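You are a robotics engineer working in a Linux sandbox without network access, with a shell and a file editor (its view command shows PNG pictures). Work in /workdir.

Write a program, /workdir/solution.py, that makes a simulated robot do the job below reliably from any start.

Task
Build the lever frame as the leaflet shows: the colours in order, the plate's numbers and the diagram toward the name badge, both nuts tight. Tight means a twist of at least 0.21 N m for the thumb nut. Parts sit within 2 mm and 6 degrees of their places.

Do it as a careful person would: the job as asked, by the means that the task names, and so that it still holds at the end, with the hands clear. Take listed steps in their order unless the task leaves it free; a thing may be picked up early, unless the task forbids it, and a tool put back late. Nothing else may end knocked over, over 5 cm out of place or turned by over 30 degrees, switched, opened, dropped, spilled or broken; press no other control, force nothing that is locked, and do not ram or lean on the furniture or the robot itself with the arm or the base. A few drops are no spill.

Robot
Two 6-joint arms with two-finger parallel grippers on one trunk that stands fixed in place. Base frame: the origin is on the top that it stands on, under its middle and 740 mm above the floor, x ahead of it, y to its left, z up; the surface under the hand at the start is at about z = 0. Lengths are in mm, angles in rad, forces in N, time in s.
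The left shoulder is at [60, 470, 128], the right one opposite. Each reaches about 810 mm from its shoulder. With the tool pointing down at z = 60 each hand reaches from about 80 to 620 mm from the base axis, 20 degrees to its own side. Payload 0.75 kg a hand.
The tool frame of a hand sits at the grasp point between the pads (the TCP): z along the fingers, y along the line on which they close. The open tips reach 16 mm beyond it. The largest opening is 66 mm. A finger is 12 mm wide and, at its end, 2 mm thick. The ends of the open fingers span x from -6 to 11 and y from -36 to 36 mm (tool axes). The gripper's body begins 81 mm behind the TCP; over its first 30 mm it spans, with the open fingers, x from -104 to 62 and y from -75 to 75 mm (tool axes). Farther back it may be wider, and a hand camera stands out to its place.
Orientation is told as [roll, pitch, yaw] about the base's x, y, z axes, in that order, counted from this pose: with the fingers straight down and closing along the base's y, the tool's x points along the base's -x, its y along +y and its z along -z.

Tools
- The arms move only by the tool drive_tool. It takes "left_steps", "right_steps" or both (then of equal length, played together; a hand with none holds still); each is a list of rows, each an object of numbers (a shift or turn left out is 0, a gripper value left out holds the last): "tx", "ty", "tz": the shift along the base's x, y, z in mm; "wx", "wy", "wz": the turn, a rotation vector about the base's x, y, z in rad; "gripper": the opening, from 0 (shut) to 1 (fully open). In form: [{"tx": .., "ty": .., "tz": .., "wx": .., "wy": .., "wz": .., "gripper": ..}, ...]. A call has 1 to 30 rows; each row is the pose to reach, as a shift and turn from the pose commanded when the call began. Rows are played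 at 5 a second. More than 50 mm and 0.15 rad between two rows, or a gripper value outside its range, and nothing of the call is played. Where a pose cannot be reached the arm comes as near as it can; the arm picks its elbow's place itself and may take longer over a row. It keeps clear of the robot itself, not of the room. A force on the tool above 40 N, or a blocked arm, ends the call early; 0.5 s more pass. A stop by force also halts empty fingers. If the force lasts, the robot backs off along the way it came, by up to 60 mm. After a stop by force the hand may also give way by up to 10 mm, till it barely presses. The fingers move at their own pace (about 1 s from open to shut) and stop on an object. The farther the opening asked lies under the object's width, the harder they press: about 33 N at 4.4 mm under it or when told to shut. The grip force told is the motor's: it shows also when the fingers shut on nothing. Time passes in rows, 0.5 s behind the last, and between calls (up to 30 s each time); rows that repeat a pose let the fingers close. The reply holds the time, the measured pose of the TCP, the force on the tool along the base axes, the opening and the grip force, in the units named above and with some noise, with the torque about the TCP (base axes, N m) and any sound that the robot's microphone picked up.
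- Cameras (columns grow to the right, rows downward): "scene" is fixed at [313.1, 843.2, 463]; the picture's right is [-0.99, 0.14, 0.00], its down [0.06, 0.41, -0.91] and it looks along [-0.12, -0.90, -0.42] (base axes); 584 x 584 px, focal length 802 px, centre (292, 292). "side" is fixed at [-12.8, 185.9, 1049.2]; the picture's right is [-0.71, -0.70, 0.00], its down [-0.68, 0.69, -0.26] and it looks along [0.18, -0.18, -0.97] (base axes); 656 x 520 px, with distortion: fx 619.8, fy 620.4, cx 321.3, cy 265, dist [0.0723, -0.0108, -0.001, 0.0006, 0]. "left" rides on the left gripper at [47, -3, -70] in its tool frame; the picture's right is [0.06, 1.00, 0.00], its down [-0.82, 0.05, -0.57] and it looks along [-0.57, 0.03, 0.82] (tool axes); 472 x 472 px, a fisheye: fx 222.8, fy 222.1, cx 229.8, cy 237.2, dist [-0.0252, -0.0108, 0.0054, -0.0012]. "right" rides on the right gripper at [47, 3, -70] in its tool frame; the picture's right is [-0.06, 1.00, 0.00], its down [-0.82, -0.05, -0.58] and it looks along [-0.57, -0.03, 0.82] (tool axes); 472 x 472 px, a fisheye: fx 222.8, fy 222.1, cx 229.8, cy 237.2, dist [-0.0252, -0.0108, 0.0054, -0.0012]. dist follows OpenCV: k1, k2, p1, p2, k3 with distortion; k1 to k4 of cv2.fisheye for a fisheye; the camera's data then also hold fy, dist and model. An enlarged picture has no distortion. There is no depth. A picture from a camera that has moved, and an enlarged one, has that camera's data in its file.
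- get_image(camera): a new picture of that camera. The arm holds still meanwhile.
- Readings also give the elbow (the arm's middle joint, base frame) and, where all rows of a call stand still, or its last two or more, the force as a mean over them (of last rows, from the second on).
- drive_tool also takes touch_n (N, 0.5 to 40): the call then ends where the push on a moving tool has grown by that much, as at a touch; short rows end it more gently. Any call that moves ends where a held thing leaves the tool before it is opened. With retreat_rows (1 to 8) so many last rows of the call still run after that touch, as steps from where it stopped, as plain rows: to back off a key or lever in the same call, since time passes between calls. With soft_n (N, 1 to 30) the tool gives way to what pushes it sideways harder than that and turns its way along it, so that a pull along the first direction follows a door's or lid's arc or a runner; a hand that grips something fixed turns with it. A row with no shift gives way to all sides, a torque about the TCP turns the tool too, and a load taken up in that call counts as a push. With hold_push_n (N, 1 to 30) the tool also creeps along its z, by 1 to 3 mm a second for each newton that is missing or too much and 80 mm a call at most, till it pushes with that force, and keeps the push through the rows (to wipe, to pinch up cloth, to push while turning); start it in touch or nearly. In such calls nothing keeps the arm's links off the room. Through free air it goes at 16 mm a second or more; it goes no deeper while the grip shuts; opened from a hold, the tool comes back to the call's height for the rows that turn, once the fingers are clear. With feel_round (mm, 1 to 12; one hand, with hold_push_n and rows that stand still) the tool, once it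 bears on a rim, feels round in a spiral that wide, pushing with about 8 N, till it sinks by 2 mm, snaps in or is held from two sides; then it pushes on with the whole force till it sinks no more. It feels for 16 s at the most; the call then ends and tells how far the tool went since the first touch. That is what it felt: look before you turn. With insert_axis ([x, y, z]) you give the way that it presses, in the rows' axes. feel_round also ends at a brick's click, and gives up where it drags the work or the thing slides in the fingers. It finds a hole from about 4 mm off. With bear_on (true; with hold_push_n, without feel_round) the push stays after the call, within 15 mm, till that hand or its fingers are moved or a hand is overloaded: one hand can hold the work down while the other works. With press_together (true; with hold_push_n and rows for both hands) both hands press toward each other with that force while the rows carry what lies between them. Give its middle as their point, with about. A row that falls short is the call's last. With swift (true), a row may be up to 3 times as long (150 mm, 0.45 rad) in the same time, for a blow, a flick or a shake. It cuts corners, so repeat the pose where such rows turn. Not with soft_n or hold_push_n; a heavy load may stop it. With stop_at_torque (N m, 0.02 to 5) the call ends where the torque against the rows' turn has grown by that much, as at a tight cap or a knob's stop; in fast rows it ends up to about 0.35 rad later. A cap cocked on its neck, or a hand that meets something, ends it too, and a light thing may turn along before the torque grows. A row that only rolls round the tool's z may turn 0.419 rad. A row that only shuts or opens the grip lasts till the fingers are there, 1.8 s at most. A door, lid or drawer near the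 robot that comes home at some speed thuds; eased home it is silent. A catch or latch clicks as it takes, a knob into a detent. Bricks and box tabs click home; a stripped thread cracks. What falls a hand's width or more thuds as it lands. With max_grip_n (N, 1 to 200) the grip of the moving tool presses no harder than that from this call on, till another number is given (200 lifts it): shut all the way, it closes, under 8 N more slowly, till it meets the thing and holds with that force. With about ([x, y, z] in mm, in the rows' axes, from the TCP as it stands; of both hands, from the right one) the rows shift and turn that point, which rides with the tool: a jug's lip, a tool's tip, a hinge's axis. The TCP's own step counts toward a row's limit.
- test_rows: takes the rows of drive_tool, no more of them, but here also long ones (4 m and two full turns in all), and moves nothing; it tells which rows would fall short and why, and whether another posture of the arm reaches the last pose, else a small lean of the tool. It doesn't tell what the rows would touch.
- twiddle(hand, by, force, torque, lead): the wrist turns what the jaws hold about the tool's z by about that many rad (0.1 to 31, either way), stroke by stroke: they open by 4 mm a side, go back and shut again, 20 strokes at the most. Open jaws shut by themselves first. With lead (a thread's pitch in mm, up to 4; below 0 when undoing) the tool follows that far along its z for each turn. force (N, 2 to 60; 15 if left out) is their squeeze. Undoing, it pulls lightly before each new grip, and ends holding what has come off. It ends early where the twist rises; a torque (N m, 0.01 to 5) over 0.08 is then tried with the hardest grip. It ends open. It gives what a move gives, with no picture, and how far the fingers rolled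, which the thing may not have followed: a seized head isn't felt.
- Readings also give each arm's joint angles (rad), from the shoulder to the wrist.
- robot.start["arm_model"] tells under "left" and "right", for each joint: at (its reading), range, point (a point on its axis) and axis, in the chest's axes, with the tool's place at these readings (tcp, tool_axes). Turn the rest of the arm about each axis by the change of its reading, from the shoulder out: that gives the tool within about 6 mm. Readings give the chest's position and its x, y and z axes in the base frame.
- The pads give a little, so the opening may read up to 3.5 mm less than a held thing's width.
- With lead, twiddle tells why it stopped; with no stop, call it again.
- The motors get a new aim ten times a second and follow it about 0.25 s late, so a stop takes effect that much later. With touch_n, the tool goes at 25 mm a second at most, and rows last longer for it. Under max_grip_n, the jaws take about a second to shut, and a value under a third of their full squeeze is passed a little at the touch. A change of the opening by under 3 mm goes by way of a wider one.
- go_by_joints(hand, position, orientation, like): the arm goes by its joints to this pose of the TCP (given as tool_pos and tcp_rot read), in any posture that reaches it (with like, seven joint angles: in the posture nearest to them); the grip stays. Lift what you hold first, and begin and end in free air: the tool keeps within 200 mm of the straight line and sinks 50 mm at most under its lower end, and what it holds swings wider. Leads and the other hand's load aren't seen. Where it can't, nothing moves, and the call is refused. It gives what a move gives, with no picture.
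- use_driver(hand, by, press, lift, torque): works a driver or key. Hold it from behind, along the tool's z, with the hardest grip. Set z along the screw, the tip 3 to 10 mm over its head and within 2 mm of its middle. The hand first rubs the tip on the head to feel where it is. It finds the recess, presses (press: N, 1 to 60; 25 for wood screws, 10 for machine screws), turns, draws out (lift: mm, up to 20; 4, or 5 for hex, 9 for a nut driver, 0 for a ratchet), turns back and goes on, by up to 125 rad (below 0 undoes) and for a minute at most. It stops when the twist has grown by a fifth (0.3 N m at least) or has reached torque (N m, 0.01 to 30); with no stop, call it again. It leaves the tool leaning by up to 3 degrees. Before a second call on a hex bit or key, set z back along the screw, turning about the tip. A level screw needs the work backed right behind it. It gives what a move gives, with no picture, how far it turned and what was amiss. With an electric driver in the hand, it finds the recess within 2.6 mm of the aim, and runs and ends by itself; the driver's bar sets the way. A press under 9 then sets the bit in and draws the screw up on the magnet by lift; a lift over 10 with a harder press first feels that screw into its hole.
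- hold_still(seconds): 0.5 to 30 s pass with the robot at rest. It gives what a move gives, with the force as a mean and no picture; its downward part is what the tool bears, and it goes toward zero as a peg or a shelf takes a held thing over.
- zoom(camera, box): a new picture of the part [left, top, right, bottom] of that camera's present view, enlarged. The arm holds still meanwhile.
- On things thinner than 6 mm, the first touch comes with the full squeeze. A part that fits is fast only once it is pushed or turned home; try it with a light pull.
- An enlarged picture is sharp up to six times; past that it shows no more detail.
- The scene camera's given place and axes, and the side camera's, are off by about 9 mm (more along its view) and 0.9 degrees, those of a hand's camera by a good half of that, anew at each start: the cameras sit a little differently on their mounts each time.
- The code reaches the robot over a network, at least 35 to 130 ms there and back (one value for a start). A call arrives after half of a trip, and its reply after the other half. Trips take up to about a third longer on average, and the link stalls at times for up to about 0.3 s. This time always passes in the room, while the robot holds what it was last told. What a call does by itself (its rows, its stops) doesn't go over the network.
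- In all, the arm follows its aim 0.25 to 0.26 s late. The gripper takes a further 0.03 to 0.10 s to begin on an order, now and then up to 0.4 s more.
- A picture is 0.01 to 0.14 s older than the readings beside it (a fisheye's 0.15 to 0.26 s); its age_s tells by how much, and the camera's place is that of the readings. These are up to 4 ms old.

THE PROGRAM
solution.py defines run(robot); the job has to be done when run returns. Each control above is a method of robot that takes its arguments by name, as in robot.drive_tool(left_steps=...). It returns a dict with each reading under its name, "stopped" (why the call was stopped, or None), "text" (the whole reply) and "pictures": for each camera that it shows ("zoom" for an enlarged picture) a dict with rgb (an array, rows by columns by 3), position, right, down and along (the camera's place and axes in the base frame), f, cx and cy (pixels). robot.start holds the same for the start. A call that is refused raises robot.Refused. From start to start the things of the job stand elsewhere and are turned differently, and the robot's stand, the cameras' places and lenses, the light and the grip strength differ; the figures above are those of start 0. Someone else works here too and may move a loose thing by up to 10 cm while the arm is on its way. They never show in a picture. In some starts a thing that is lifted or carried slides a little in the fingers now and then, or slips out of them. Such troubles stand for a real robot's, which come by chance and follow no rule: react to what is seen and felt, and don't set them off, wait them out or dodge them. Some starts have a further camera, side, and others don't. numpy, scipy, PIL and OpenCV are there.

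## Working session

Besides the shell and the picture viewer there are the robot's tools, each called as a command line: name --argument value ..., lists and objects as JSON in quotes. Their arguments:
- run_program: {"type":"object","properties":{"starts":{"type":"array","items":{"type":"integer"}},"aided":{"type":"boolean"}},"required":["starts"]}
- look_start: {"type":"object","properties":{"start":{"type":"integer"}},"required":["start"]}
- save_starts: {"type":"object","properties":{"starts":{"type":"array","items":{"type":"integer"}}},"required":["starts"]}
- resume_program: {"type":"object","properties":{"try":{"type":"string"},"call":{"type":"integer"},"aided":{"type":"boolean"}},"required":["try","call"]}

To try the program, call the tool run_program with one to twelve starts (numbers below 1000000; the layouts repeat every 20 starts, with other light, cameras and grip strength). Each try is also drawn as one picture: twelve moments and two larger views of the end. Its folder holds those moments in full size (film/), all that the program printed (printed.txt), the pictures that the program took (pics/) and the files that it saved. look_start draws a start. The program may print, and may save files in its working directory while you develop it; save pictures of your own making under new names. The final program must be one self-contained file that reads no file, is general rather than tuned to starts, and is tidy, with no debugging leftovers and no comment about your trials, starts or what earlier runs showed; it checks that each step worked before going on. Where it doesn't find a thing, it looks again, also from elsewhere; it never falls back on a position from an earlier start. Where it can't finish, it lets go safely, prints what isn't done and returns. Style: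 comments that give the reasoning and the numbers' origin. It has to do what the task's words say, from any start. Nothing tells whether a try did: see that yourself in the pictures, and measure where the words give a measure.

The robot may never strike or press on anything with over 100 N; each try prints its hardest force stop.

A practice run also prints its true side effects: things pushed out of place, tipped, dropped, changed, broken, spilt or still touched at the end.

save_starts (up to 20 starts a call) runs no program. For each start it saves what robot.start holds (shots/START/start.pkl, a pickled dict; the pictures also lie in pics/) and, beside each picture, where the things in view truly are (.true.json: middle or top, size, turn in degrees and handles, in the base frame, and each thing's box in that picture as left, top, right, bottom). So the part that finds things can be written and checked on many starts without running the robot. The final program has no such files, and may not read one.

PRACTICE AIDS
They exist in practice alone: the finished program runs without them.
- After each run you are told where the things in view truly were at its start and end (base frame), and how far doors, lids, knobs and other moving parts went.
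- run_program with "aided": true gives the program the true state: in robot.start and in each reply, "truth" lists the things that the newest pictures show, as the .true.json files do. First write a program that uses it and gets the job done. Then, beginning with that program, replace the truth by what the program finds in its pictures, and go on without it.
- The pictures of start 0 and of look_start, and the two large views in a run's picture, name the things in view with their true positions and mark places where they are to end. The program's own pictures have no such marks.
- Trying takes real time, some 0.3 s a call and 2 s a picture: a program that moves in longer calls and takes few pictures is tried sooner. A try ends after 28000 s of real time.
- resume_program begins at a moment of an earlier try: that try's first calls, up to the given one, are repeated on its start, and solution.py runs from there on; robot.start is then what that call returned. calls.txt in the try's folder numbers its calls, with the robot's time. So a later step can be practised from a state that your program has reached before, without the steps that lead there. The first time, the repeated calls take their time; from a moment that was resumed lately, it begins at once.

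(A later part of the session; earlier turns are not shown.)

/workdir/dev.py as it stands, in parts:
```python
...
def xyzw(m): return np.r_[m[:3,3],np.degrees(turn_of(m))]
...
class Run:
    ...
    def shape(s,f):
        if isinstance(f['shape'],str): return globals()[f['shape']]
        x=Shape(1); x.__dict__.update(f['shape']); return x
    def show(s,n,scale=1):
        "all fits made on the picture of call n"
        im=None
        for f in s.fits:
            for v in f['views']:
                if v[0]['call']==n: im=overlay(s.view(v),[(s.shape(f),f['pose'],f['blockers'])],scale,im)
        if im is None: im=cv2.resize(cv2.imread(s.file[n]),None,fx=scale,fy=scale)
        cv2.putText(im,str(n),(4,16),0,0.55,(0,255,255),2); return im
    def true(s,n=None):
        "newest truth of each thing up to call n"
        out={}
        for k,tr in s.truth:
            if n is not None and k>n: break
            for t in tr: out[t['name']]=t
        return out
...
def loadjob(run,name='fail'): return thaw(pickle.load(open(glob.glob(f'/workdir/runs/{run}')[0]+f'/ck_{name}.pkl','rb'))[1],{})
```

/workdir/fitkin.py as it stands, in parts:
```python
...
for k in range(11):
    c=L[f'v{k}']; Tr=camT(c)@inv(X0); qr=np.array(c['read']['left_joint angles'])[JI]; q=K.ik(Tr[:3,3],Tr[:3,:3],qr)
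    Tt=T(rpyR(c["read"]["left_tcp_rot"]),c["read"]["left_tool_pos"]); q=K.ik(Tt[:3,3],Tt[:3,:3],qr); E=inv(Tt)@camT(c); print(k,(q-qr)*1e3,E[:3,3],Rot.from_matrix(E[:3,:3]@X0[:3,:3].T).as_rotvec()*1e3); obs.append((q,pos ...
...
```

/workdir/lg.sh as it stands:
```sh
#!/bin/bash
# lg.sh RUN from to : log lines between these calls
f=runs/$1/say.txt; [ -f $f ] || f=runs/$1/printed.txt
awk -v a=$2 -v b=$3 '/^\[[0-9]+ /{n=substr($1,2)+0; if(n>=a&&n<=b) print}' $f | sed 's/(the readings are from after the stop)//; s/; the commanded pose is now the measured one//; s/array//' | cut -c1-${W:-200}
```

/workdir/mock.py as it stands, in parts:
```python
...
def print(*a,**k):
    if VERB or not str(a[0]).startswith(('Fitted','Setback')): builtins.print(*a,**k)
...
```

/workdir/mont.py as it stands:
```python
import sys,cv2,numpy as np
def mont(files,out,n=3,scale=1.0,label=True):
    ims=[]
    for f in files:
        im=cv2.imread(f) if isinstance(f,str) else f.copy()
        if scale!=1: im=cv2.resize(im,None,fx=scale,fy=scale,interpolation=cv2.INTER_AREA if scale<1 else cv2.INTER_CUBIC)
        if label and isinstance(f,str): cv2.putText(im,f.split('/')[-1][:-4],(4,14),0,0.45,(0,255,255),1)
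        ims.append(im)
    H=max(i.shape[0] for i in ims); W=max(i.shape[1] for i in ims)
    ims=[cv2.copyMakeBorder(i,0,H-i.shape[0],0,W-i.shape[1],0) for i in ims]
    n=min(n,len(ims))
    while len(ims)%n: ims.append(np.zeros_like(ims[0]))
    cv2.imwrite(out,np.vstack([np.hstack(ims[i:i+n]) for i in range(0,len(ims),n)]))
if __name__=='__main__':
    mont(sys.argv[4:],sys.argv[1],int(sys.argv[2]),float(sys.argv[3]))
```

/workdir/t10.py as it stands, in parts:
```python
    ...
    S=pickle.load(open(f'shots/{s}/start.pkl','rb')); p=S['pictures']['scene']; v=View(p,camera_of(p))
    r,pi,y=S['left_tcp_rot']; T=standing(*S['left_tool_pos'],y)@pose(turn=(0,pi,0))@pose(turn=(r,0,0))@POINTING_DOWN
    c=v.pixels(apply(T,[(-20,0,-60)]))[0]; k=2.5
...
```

```bash
cd /workdir && ./lg.sh 030_start34 190 275; echo ...; ./lg.sh 030_start34 575 670
```

```text
[191 287s] sight pillar 0.8 [ 0.1 -0.6 -0. -0.3 0.5 0. ] 15.8
[198 301s] check pillar 0.77 [-1.6 -1.1 -0.7 -0. -0.1 -0. ]
[206 310s] gap 15.6 [ 0.5 -0.5 -0.8 0.1 0.1 -0.2]
[210 317s] checkpoint trouble209
[210 317s] TROUBLE the left arm: stopped in row 11 (left hand): the held thing left the tool ('thought', ([181., 146., 80., 0., -0., 35.]), 'true', [([162.0, 13.0, 50.0], -8.0, 0), ([196.0, -225.0, 23
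[218 327s]  spot pillar 1 0.87 30 -> 0.92 0.36 24 [320. 303. 36. 77. 90. -50.]
[219 327s]  spot pillar 1 0.88 22 -> 0.56 0.31 13 [337. 276. 12. -63. 57. 80.]
[222 337s]  spot pillar 1 0.91 61 -> 0.68 0.35 47 [ 240. 269. 27. 125. 10. -120.]
[223 337s]  spot pillar 1 0.88 59 -> 0.63 0.23 41 [194. 307. 40. -5. 85. 6.]
[224 337s]  spot pillar 1 0.92 52 -> 0.71 0.33 44 [206. 264. 23. -5. 84. 6.]
[225 337s]  spot pillar 1 0.81 31 -> 0.93 0.48 26 [313. 305. 36. 77. 90. -51.]
[226 337s]  spot pillar 1 0.81 24 -> 0.45 0.21 11 [334. 280. 10. -65. 58. 78.]
[229 349s]  spot pillar 1 0.92 70 -> 0.78 0.67 60 [137. 189. 9. -2. 90. 2.]
[230 349s]  spot pillar 1 0.94 60 -> 0.8 0.7 49 [207. 263. 41. -6. 79. 7.]
[231 349s]  spot pillar 1 0.92 59 -> 0.71 0.56 43 [213. 270. 7. -6. 79. 7.]
[232 349s]  spot pillar 1 0.84 64 -> 0.79 0.74 60 [140. 192. 30. -2. 89. 2.]
[233 349s]  spot pillar 1 0.89 59 -> 0.7 0.55 42 [278. 276. 42. -7. 84. 7.]
[241 372s]   examine 0.38 0.3 -61 [205. 272. 39. -8. 90. 8.] 90
[241 372s]   examine 0.32 0.28 -93 [ 207. 269. 29. -115. -10. -129.] 83
[241 372s]   examine 0.29 0.17 -105 [208. 261. 46. -7. 86. 8.] 87
[241 372s]   examine 0.22 0.11 -148 [ 208. 261. 46. -115. -8. -130.] 83
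[249 387s]   examine 0.36 0.16 -69 [138. 191. 38. -2. 96. 2.] 96
[249 387s]   examine 0.55 0.36 24 [ 140. 190. 9. -125. -3. -127.] 89
[249 387s]   examine 0.63 0.41 61 [ 136. 190. 9. -126. -3. -126.] 90
[249 387s]   examine 0.62 0.43 58 [137. 190. 9. -2. 90. 2.] 90
[249 387s] FOUND pillar [ 136.2 189.9 8.8 -125.9 -2.8 -126. ]
[251 392s]  wide 0.05 0.23
[251 392s] check pillar 0.23 [ 16.2 -6.1 -16.3 3.1 12.8 0. ]
[252 393s] checkpoint trouble251
[252 393s] TROUBLE the pillar is not where it was ('thought', ([171., 191., 9., 2., -90., 2.]), 'true', [([134.0, 262.0, 8.0], 90.0, 90), ([196.0, -225.0, 23.0], -90.0, 0)], 'base', [([286.0, 59.0, 36
[260 405s]  spot pillar 1 0.94 63 -> 0.73 0.47 49 [206. 262. 35. -5. 80. 6.]
[261 405s]  spot pillar 1 0.92 62 -> 0.73 0.25 42 [199. 322. 18. -4. 82. 5.]
[262 405s]  spot pillar 1 0.73 34 -> 0.37 0.0 17 [319. 299. 12. -62. 52. 85.]
[270 425s]   examine 0.26 0.24 -139 [218. 272. 21. -4. 74. 6.] 74
[270 425s]   examine 0.38 0.35 -61 [ 205. 268. 27. -121. -11. -123.] 89
[270 425s]   examine 0.19 0.1 -169 [206. 262. 34. -5. 81. 6.] 81
[270 425s]   examine 0.21 0.11 -162 [ 206. 262. 34. -113. -7. -132.] 81
[273 429s]  spot pillar 1 0.95 64 -> 0.73 0.51 49 [206. 262. 35. -5. 79. 6.]
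[274 429s]  spot pillar 1 0.88 58 -> 0.66 0.45 44 [207. 263. 32. -4. 77. 6.]
[275 429s]  spot pillar 1 0.8 56 -> 0.39 0.0 28 [282. 169. 33. -75. 66. 75.]
...
[575 978s]  spot pillar 1 0.58 31 -> 0.4 0.02 12 [ 218. -440. 16. -77. 78. 64.]
[576 978s]  spot pillar 1 0.57 26 -> 0.3 0.1 14 [ 438. -545. 22. 6. 2. 20.]
[577 978s]  spot pillar 1 0.5 29 -> 0.55 0.37 30 [ 236. -438. 14. -77. 76. 66.]
[578 987s] checkpoint trouble577
[578 987s] TROUBLE not found: pillar ('thought', ([171., 191., 9., 2., -90., 2.]), 'true', [([134.0, 262.0, 8.0], 90.0, 90), ([196.0, -225.0, 23.0], -90.0, 0)], 'base', [([286.0, 59.0, 36.0], -82.0, 0
[584 993s]  spot pillar 1 0.92 61 -> 0.67 0.26 44 [201. 321. 20. -6. 85. 7.]
[585 993s]  spot pillar 1 0.91 60 -> 0.74 0.42 49 [206. 262. 37. -6. 85. 7.]
[586 993s]  spot pillar 1 0.9 60 -> 0.57 0.3 37 [296. 287. 8. -3. 75. 6.]
[587 993s]  spot pillar 1 0.88 59 -> 0.69 0.31 45 [197. 320. 21. -7. 88. 7.]
[588 993s]  spot pillar 1 0.77 50 -> 0.94 0.84 58 [ 154. 261. 8. 126. 0. -128.]
[596 1014s]   examine 0.52 0.44 9 [ 153. 261. 10. 126. 0. -128.] 89
[596 1014s]   examine 0.53 0.45 13 [153. 261. 10. 0. -90. 0.] 90
[596 1014s]   examine 0.53 0.44 16 [153. 261. 10. -0. -90. -0.] 90
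[596 1014s]   examine 0.53 0.43 14 [ 153. 261. 10. -128. 0. 127.] 90
[599 1018s]  spot pillar 1 0.94 63 -> 0.74 0.5 49 [205. 262. 36. -5. 80. 6.]
[600 1018s]  spot pillar 1 0.9 60 -> 0.71 0.37 47 [203. 321. 20. -6. 86. 7.]
[601 1018s]  spot pillar 1 0.82 54 -> 0.71 0.45 47 [206. 262. 35. -5. 80. 6.]
[602 1018s]  spot pillar 1 0.67 33 -> 0.3 0.0 15 [322. 298. 8. -63. 52. 85.]
[603 1018s]  spot pillar 1 0.96 11 -> 0.05 0.0 4 [ 62. 53. 27. -90. 45. 98.]
[611 1039s]   examine 0.29 0.21 -111 [205. 268. 28. -7. 84. 8.] 85
[611 1039s]   examine 0.38 0.32 -58 [ 205. 270. 23. -122. -11. -122.] 90
[611 1039s]   examine 0.22 0.15 -147 [205. 268. 36. -7. 82. 8.] 82
[611 1039s]   examine 0.23 0.17 -143 [ 205. 268. 36. -113. -10. -129.] 82
[619 1054s]   examine 0.34 0.29 -81 [210. 269. 28. -6. 86. 7.] 87
[619 1054s]   examine 0.35 0.25 -72 [ 208. 270. 21. -115. -11. -128.] 84
[619 1054s]   examine 0.2 0.09 -171 [206. 262. 33. -4. 79. 6.] 79
[619 1054s]   examine 0.2 0.1 -159 [ 208. 265. 34. -115. -8. -131.] 83
[622 1060s]  spot pillar 1 0.89 68 -> 0.81 0.57 50 [119. 260. 10. 0. 93. -0.]
[623 1060s]  spot pillar 1 0.96 62 -> 0.76 0.6 46 [197. 318. 40. -6. 81. 7.]
[624 1060s]  spot pillar 1 0.95 62 -> 0.78 0.7 50 [208. 269. 41. -7. 80. 9.]
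[625 1060s]  spot pillar 1 0.94 62 -> 0.68 0.63 41 [277. 333. 27. -5. 75. 7.]
[626 1060s]  spot pillar 1 0.93 62 -> 0.73 0.73 47 [284. 282. 36. -6. 66. 9.]
[634 1083s]   examine 0.6 0.46 56 [119. 261. 8. 0. 90. -0.] 90
[634 1083s]   examine 0.6 0.46 56 [119. 261. 8. 127. -0. 128.] 89
[634 1083s]   examine 0.61 0.48 62 [119. 261. 8. 0. 89. -0.] 89
[634 1083s]   examine 0.6 0.47 57 [119. 261. 8. 126. -0. 128.] 89
[634 1083s] FOUND pillar [118.8 261.4 8.2 0.1 89.2 -0.1]
[636 1088s] check pillar 0.8 [-0.8 -0.8 -0.1 -0.4 0.9 -0. ]
[641 1095s] gap 15.9 [ 1.1 -1.3 0.2 -0.1 -0.6 0.2]
[648 1104s] checkpoint trouble647
[648 1104s] TROUBLE the left arm: it fell short ('thought', ([164., 47., 40., 7., 9., -80.]), 'true', [([134.0, 261.0, 40.0], 90.0, 90), ([196.0, -225.0, 23.0], -90.0, 0), ([160.0, 45.0, 58.0], 77.0, 
[663 1128s] TROUBLE the left arm: it fell short 
[664 1129s] TROUBLE the left arm: it fell short 
```

View /workdir/runs/030_start34/film.png

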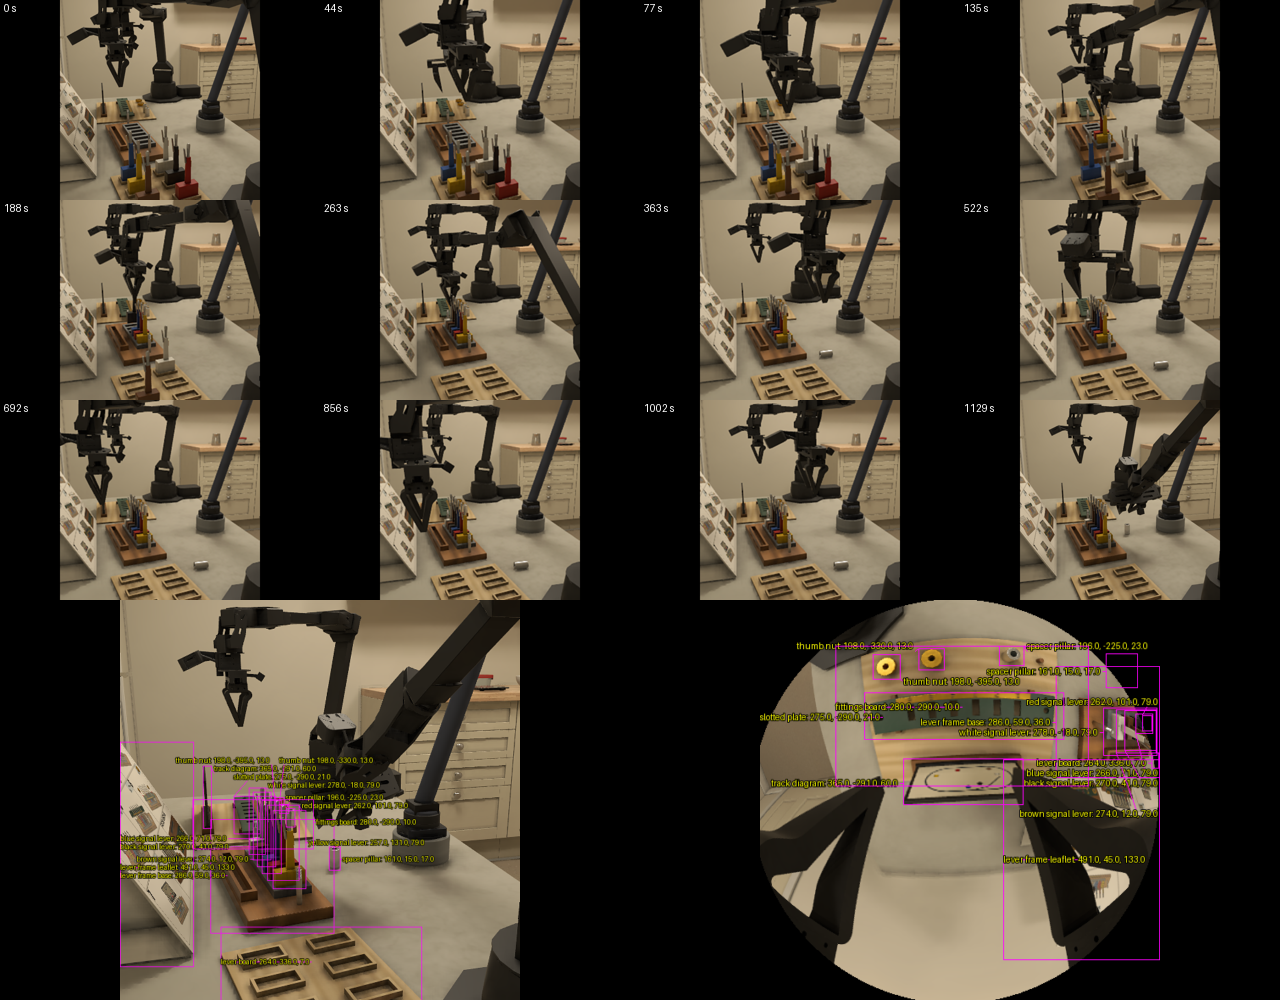

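```bash
cd /workdir && cat > ta.py <<'EOF'
from dev import *
r=Run('030_start34')
ims=[]
for n in (228,229,230,243,245,247,249,588,590,592,594,596):
    if n in r.file:
        im=r.show(n); ims.append(cv2.resize(im,None,fx=400/max(im.shape[:2]),fy=400/max(im.shape[:2])))
    else: print('no',n)
mont(ims,'v/a.png',4)
for rep in r.replies:
    if 641<=rep[0]<=664:
        o=rep[3]; print(rep[0],rep[1],o['left_tool_pos'],o['left_tcp_rot'],np.round(o['left_joint angles'],2),o['left_finger_gap'],o['stopped'], o['text'][:200].replace('\n',' ') if rep[0] in(646,663,664) else '')
EOF
python3 ta.py | cut -c1-420
```

```text
641 drive_tool [149.0, 265.0, 11.6] [0.042, 0.633, -0.019] [0.8  0.2  0.   2.29 0.43 1.19 0.5 ] 15.9 None 
642 drive_tool [149.5, 263.0, 27.1] [0.036, 0.628, -0.021] [0.81 0.15 0.   2.28 0.43 1.24 0.53] 15.9 None 
643 drive_tool [149.4, 264.9, 43.3] [0.044, 0.632, -0.019] [0.81 0.11 0.   2.27 0.41 1.3  0.55] 15.9 None Traceback (most recent call last):
  File "/workdir/ta.py", line 11, in <module>
    o=rep[3]; print(rep[0],rep[1],o['left_tool_pos'],o['left_tcp_rot'],np.round(o['left_joint angles'],2),o['left_finger_gap'],o['stopped'], o['text'][:200].replace('\n',' ') if rep[0] in(646,663,664) else '')
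                                  ~^^^^^^^^^^^^^^^^^
KeyError: 'left_tool_pos'
```

View /workdir/v/a.png

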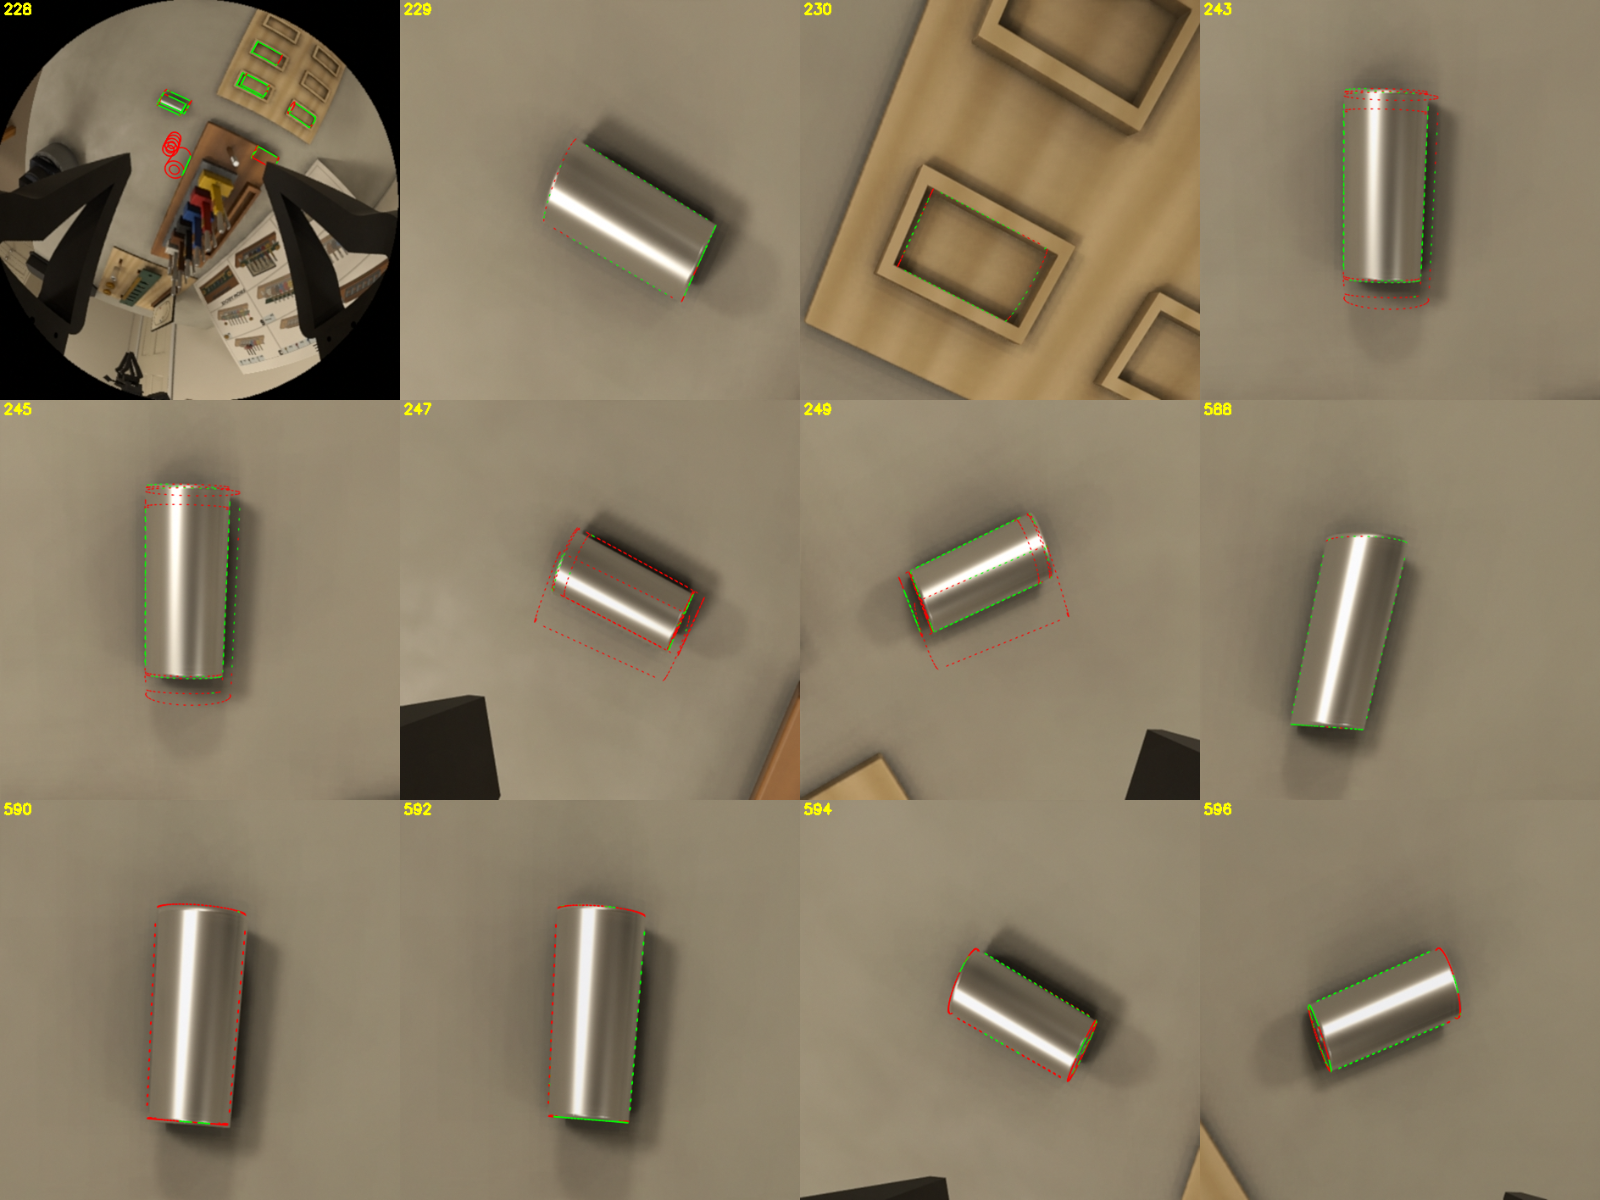

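```bash
cd /workdir && cat > ta.py <<'EOF'
from dev import *
r=Run('030_start34')
for rep in r.replies:
    if 643<=rep[0]<=664:
        o=rep[3]
        if 'left_tool_pos' in o: print(rep[0],rep[1],o['left_tool_pos'],o['left_tcp_rot'],np.round(o['left_joint angles'],2),o['left_finger_gap'],o['stopped'], o['text'][:260].replace('\n',' ') if rep[0] in(646,663,664) else '')
        else: print(rep[0],rep[1],o['text'][:200])
for m in r.moves:
    if 643<=m['n']<=664: print(m['n'],m['side'],m['goal'],m['joints'],m['k'],xyzw(m['tool']))
job=loadjob('030_start34','trouble647'); print(job.left.limits.T, job.left.offsets)
EOF
python3 ta.py | cut -c1-420; ./lg.sh 030_start40 385 440;  ./lg.sh 030_start49 250 300
```

```text
643 drive_tool [149.4, 264.9, 43.3] [0.044, 0.632, -0.019] [0.81 0.11 0.   2.27 0.41 1.3  0.55] 15.9 None 
644 test_rows every row is in reach
645 test_rows every row is in reach
646 test_rows every row is in reach
647 drive_tool [155.4, 46.2, 66.7] [0.028, -0.733, -1.461] [ 1.32  0.08  0.    2.25  0.72  0.1  -0.83] 15.9 None 
648 hold_still [155.4, 46.3, 66.3] [0.024, -0.733, -1.457] [ 1.32  0.08  0.    2.25  0.73  0.1  -0.83] 15.9 None 
649 hold_still [155.3, 46.7, 65.9] [0.024, -0.733, -1.457] [ 1.32  0.08  0.    2.25  0.73  0.1  -0.83] 15.9 None 
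650 drive_tool [163.2, 48.6, 192.5] [0.045, -0.723, -1.447] [ 1.31 -0.14  0.    2.02  0.09  0.54 -0.18] 15.9 None 
651 drive_tool [151.8, 20.7, 56.3] [0.003, -0.921, -1.621] [ 1.24  0.2   0.    2.26  2.15  0.36 -2.42] 15.9 None 
652 drive_tool [155.1, 19.7, 51.5] [0.019, -0.925, -1.628] [ 1.24  0.22  0.    2.26  2.22  0.37 -2.49] 15.9 None 
653 drive_tool [155.1, 19.1, 47.6] [0.019, -0.925, -1.627] [ 1.24  0.23  0.    2.26  2.25  0.37 -2.52] 15.9 None 
654 drive_tool [154.9, 19.1, 44.3] [0.019, -0.925, -1.628] [ 1.24  0.24  0.    2.26  2.27  0.38 -2.55] 15.9 None 
655 drive_tool [155.5, 19.6, 40.6] [0.019, -0.927, -1.625] [ 1.24  0.25  0.    2.26  2.3   0.39 -2.58] 15.9 None 
656 drive_tool [155.1, 19.6, 35.8] [0.018, -0.925, -1.627] [ 1.24  0.26  0.    2.27  2.32  0.4  -2.6 ] 15.9 None 
657 drive_tool [155.1, 20.4, 31.4] [0.017, -0.925, -1.625] [ 1.24  0.28  0.    2.27  2.35  0.41 -2.63] 15.9 None 
658 drive_tool [153.9, 19.5, 27.2] [0.012, -0.932, -1.632] [ 1.24  0.29  0.    2.27  2.36  0.44 -2.65] 15.9 None 
659 drive_tool [154.2, 19.1, 25.9] [0.012, -0.937, -1.629] [ 1.24  0.3   0.    2.27  2.38  0.45 -2.67] 15.9 None 
660 drive_tool [154.2, 19.7, 23.5] [0.009, -0.93, -1.625] [ 1.24  0.3   0.    2.27  2.38  0.44 -2.67] 31.8 None 
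661 drive_tool [156.0, 18.8, 62.8] [0.016, -0.939, -1.63] [ 1.23  0.19  0.    2.25  2.15  0.36 -2.43] 31.8 None 
662 hold_still [156.1, 18.5, 63.2] [0.018, -0.939, -1.632] [ 1.23  0.19  0.    2.25  2.15  0.36 -2.43] 31.8 None 
663 drive_tool [174.7, 55.3, 94.6] [0.018, -0.824, -1.415] [ 1.25 -0.    0.    2.29  1.24  0.1  -1.35] 31.8 None time: 1128.2 left_tool_pos: [174.7, 55.3, 94.6] left_tcp_rot: [0.018, -0.824, -1.415] left_ft_force: [1.6, -2.3, -0.2] left_ft_torque: [-0.02, 0.09, -0.06] left_finger_gap: 31.8 left_grasp_force: 0.2 left_joint angles: [1.255, -0.002, 0.0, 2.292, 1.244, 0.105,
664 drive_tool [175.7, 58.0, 96.9] [0.025, -0.813, -1.414] [ 1.26 -0.01  0.    2.29  1.02  0.1  -1.12] 31.8 None time: 1129.2 left_tool_pos: [175.7, 58.0, 96.9] left_tcp_rot: [0.025, -0.813, -1.414] left_ft_force: [0.2, -3.0, -1.0] left_ft_torque: [0.0, 0.04, 0.01] left_finger_gap: 31.8 left_grasp_force: 0.1 left_joint angles: [1.257, -0.014, 0.0, 2.292, 1.018, 0.105, -1
643 left [0.81 0.1  2.27 0.41 1.3  0.56] [0.81 0.1  2.26 0.41 1.3  0.55] {'pace': 20} [ 149.12  259.4    47.68   -0.32 -143.14    0.09]
647 left [ 1.32  0.08  2.25  0.68  0.11 -0.78] [ 1.32  0.08  2.25  0.68  0.11 -0.78] {'grip': None, 'rest': 2} [163.55  48.56  71.72  92.16 109.32 -35.9 ]
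650 left [ 1.32 -0.15  2.    0.08  0.56 -0.17] [ 1.31 -0.14  2.02  0.09  0.54 -0.18] {'pace': 10} [166.42  50.31 197.27  92.1  109.78 -35.6 ]
651 left [ 1.24  0.19  2.25  2.13  0.34 -2.4 ] [ 1.24  0.2   2.26  2.15  0.35 -2.41] {'grip': None, 'rest': 2} [162.92  23.72  60.84  95.26  95.76 -48.11]
652 left [ 1.24  0.21  2.25  2.19  0.36 -2.47] [ 1.24  0.22  2.26  2.21  0.36 -2.48] {'touching': True, 'pace': 2} [166.33  22.89  55.96  94.89  95.49 -47.54]
653 left [ 1.24  0.22  2.26  2.22  0.37 -2.5 ] [ 1.24  0.23  2.26  2.24  0.37 -2.51] {'touching': True, 'pace': 2} [166.41  22.32  52.04  94.84  95.54 -47.48]
654 left [ 1.24  0.24  2.26  2.25  0.38 -2.53] [ 1.24  0.24  2.26  2.26  0.38 -2.54] {'touching': True, 'pace': 2} [166.28  22.31  48.72  94.9   95.51 -47.47]
655 left [ 1.24  0.25  2.26  2.28  0.39 -2.56] [ 1.24  0.25  2.26  2.29  0.39 -2.57] {'touching': True, 'pace': 2} [166.95  22.86  44.98  94.66  95.56 -47.43]
656 left [ 1.24  0.26  2.26  2.3   0.4  -2.58] [ 1.24  0.26  2.26  2.31  0.4  -2.59] {'touching': True, 'pace': 2} [166.64  22.83  40.18  94.89  95.55 -47.42]
657 left [ 1.24  0.27  2.26  2.32  0.41 -2.61] [ 1.24  0.27  2.27  2.34  0.41 -2.62] {'touching': True, 'pace': 2} [166.72  23.65  35.75  94.83  95.63 -47.38]
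658 left [ 1.24  0.28  2.26  2.35  0.42 -2.63] [ 1.24  0.29  2.27  2.35  0.43 -2.64] {'touching': True, 'pace': 2} [165.72  22.63  31.61  95.12  95.03 -48.08]
659 left [ 1.24  0.3   2.27  2.37  0.43 -2.66] [ 1.24  0.3   2.27  2.37  0.44 -2.66] {'touching': True, 'pace': 2} [166.09  22.27  30.28  94.76  94.97 -48.18]
661 left [ 1.24  0.19  2.25  2.12  0.35 -2.39] [ 1.23  0.19  2.25  2.15  0.36 -2.42] {'pace': 12} [167.16  21.93  67.38  94.53  94.82 -48.4 ]
663 left [ 1.26 -0.    2.29  1.22  0.11 -1.33] [ 1.26 -0.    2.29  1.22  0.11 -1.33] {'grip': None, 'rest': 2} [183.33  58.92  98.99  86.55 107.52 -38.61]
664 left [ 1.26 -0.01  2.29  0.98  0.11 -1.09] [ 1.26 -0.01  2.29  0.98  0.11 -1.09] {'grip': None, 'rest': 2} [183.96  61.33 101.52  86.62 107.94 -37.93]
[[-3.05 -1.82  0.03 -3.05 -1.83 -3.05]
 [ 3.05  1.22  3.11  3.05  2.2   3.05]] [-0.02 -0.01  0.01  0.04 -0.01 -0.01]
[385 616s] sight nut 0.9 [-0.3 0.4 0.1 1. -1.2 -7.4] 26.9
[393 630s] check nut 0.77 [ 2.6 -1.4 -0. 0.1 -0.1 -7.7]
[397 636s] gap 26.9 [-0.2 0.1 0.1 0.1 -0.6 0.3]
[400 640s] checkpoint trouble399
[400 640s] TROUBLE the left hand's load has turned or slipped ('thought', ([151., -53., 34., -0., -0., -38.]), 'true', [([148.0, -52.0, 20.0], 29.0, 1), ([208.0, -390.0, 13.0], 90.0, 0), ([182.0, -38.
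[409 655s]  spot nut 1 0.85 104 -> 0.62 0.62 76 [ 201. -21. 10. -175. -12. -14.]
[410 655s]  spot nut 1 0.72 83 -> 0.54 0.5 64 [ 200. -21. 16. -176. -17. -2.]
[411 655s]  spot nut 1 0.98 27 -> 0.67 0.65 18 [302. -49. 33. -72. 68. 72.]
[412 655s]  spot nut 1 0.58 29 -> 0.57 0.25 28 [293. 10. 70. 59. 76. -58.]
[420 679s]   examine 0.55 0.54 47 [200. -21. 15. 179. 12. 1.] 179
[420 679s]   examine 0.5 0.45 0 [201. -22. -4. -1. -2. 8.] 2
[420 679s]   examine 0.56 0.55 57 [200. -21. 15. 177. 12. 1.] 178
[420 679s]   examine 0.56 0.55 46 [200. -22. -3. -2. -0. 8.] 2
[420 679s] FOUND nut [200.3 -21.1 14.8 177.3 11.9 0.6]
[422 690s] checkpoint trouble421
[422 690s] TROUBLE the left hand finds no free way ('thought', ([200., -21., 15., 177., 12., 1.]), 'true', [([197.0, -24.0, 7.0], -158.0, 180), ([208.0, -390.0, 13.0], 90.0, 0)], 'base', [([268.0, 33.
[426 702s] checkpoint trouble425
[426 702s] TROUBLE the left hand finds no free way ('thought', ([200., -21., 15., 177., 12., 1.]), 'true', [([197.0, -24.0, 7.0], -158.0, 180), ([208.0, -390.0, 13.0], 90.0, 0)], 'base', [([268.0, 33.
[430 713s] checkpoint trouble429
[430 713s] TROUBLE the left hand finds no free way ('thought', ([200., -21., 15., 177., 12., 1.]), 'true', [([197.0, -24.0, 7.0], -158.0, 180), ([208.0, -390.0, 13.0], 90.0, 0)], 'base', [([268.0, 33.
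[434 724s] checkpoint trouble433
[434 724s] TROUBLE the left hand finds no free way ('thought', ([200., -21., 15., 177., 12., 1.]), 'true', [([197.0, -24.0, 7.0], -158.0, 180), ([208.0, -390.0, 13.0], 90.0, 0)], 'base', [([268.0, 33.
[438 735s] checkpoint trouble437
[438 735s] TROUBLE the left hand finds no free way ('thought', ([200., -21., 15., 177., 12., 1.]), 'true', [([197.0, -24.0, 7.0], -158.0, 180), ([208.0, -390.0, 13.0], 90.0, 0)], 'base', [([268.0, 33.
[251 387s]  base 0.74 140 [-0.8 0.7 0.6 0.2 0.3 -0.2]
[251 387s] CONFIRM pillar 0.8 [ 0.3 0.3 1.2 0.3 -0.6 -0. ] 1.3
[252 389s] checkpoint pillar
[252 389s] STEP set_plate plate
[254 393s] check plate 0.91 [-0.7 -0.8 -0.2 -0. 0.1 0. ]
[257 398s] gap 49.5 [-0.2 0.1 -0.1 -0.5 0.1 -0.4]
[263 405s] sight plate 0.9 [ 0.2 -0.2 -7.6 -0.2 -6.2 0.1] 49.5
[264 405s]  base 0.99 158 [ 1.1 0.5 -0.8 0. -0.3 0.1]
[266 409s] checkpoint trouble265
[266 409s] TROUBLE the right arm: stopped in row 5 (right hand): the held thing left the tool ('thought', ([267., 39., 149., 0., 0., -96.]), 'true', [([242.0, 51.0, 156.0], -96.0, 6), ([275.0, 43.0, 1
[274 423s] check diagram 0.0 [0. 0. 0. 0. 0. 0.]
[275 423s] check nut 0.82 [ 0.2 1.5 -0.9 0.1 0. 0.1]
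[278 425s]  spot plate 1 0.58 56 -> 0.37 0.31 50 [ 248. 166. 132. 1. 10. -179.]
[279 425s]  spot plate 1 0.58 39 -> 0.26 0.23 31 [125. 212. 70. 9. -1. 0.]
[280 425s]  spot plate 1 0.6 32 -> 0.35 0.33 31 [ 153. 174. 136. -0. 4. -179.]
[281 425s]  spot plate 1 0.56 46 -> 0.47 0.43 39 [396. -99. 60. 2. -3. -89.]
[282 425s]  spot plate 1 0.58 35 -> 0.19 0.17 21 [ 123. 213. 64. 1. -1. -179.]
[291 465s]   examine 0.31 0.25 -366 [407. -98. 64. 2. -5. -89.] 5
[291 465s]   examine 0.32 0.28 -354 [ 403. -100. 62. -2. 0. 92.] 2
[291 465s]   examine 0.29 0.26 -423 [406. -99. 60. 3. -2. -89.] 3
[291 465s]   examine 0.29 0.26 -408 [402. -99. 60. -2. -2. 91.] 3
[295 473s]  spot plate 1 0.61 75 -> 0.58 0.46 72 [367. -57. 78. -11. 4. -90.]
[296 473s]  spot plate 1 0.58 77 -> 0.45 0.32 62 [385. -61. 49. -3. 0. -90.]
[297 473s]  spot plate 1 0.66 39 -> 0.67 0.55 36 [ 319. 205. 135. 1. -2. -180.]
[298 473s]  spot plate 1 0.59 58 -> 0.47 0.34 47 [388. -96. 57. -5. 1. -90.]
[299 473s]  spot plate 1 0.61 38 -> 0.67 0.55 38 [319. 205. 135. -1. -1. 0.]
```

View /workdir/runs/030_start49/film.png

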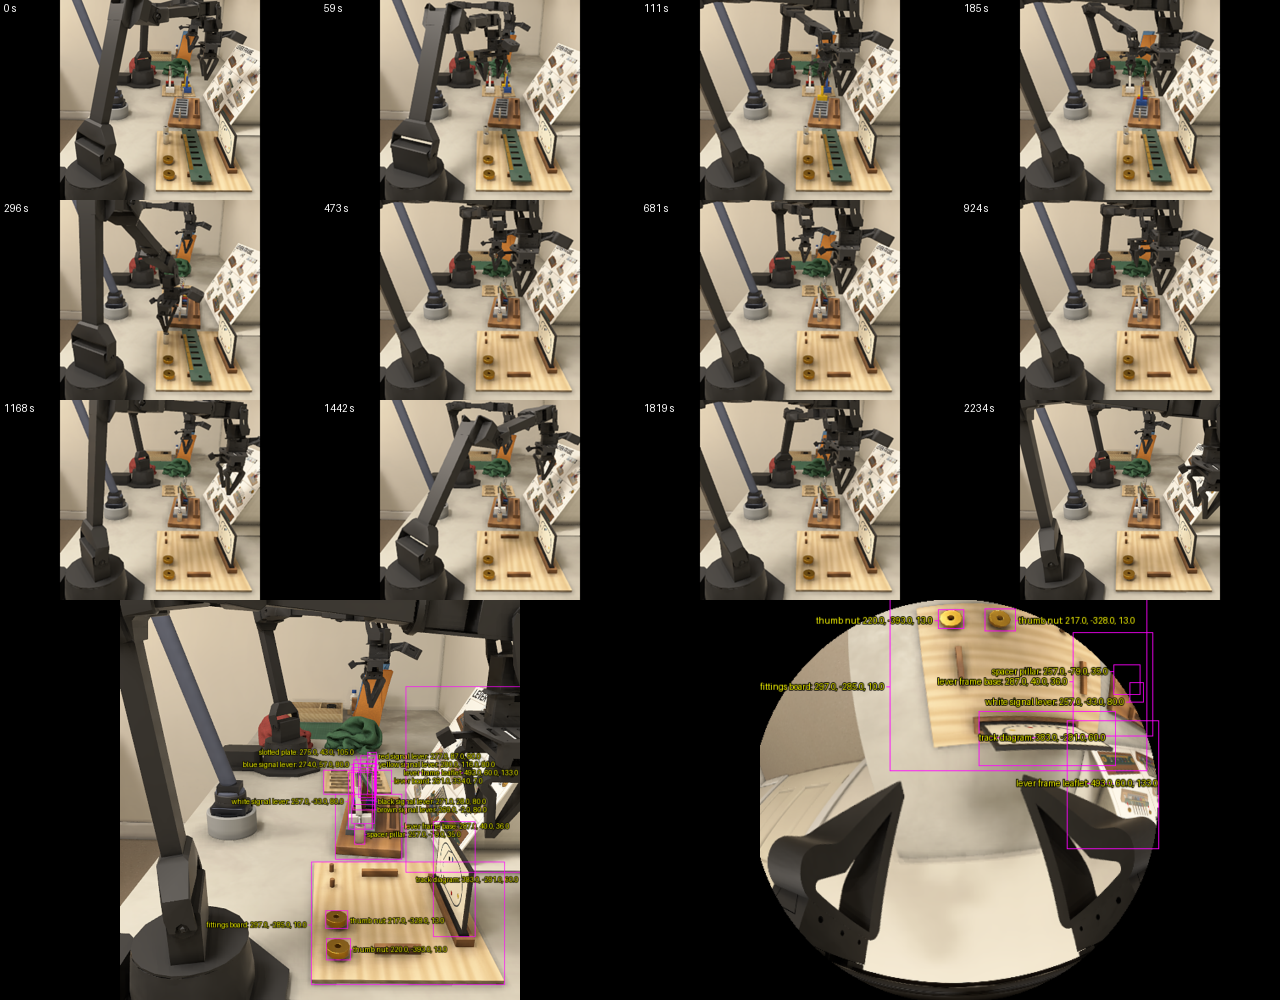

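```bash
cd /workdir && cat > ta.py <<'EOF'
from dev import *
r=Run('030_start49')
ns=[l['n'] for l in r.looks if 262<=l['n']<=330 and l['view'][0].get('model')=='fisheye']
print(ns)
ims=[]
for n in [263,264]+ns[1:7]:
    im=cv2.imread(r.file[n]); im=cv2.resize(im,None,fx=500/max(im.shape[:2]),fy=500/max(im.shape[:2])); cv2.putText(im,str(n),(4,16),0,0.55,(0,255,255),2); ims.append(im)
mont(ims,'v/a.png',4)
for k in (262,263,265,266,280): print(k, r.true(k).get('slotted plate'))
EOF
python3 ta.py | cut -c1-520; ls runs/030_start49/film
```

```text
[264, 277, 294, 327]
262 {'name': 'slotted plate', 'centre': [242.0, 51.0, 156.0], 'size': [272.0, 50.0, 5.0], 'yaw': -96.0, 'tilt': 6, 'foot_top_z': [140.0, 171.0]}
263 {'name': 'slotted plate', 'centre': [242.0, 51.0, 156.0], 'size': [272.0, 50.0, 5.0], 'yaw': -96.0, 'tilt': 6, 'foot_top_z': [140.0, 171.0]}
265 {'name': 'slotted plate', 'centre': [275.0, 43.0, 105.0], 'size': [272.0, 50.0, 5.0], 'yaw': -93.0, 'tilt': 56, 'foot_top_z': [54.0, 156.0]}
266 {'name': 'slotted plate', 'centre': [275.0, 43.0, 105.0], 'size': [272.0, 50.0, 5.0], 'yaw': -93.0, 'tilt': 56, 'foot_top_z': [54.0, 156.0]}
280 {'name': 'slotted plate', 'centre': [275.0, 43.0, 105.0], 'size': [272.0, 50.0, 5.0], 'yaw': -93.0, 'tilt': 56, 'foot_top_z': [54.0, 156.0]}
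00_0s.png
01_59s.png
02_111s.png
03_185s.png
04_296s.png
05_473s.png
06_681s.png
07_924s.png
08_1168s.png
09_1442s.png
10_1819s.png
11_2234s.png
```

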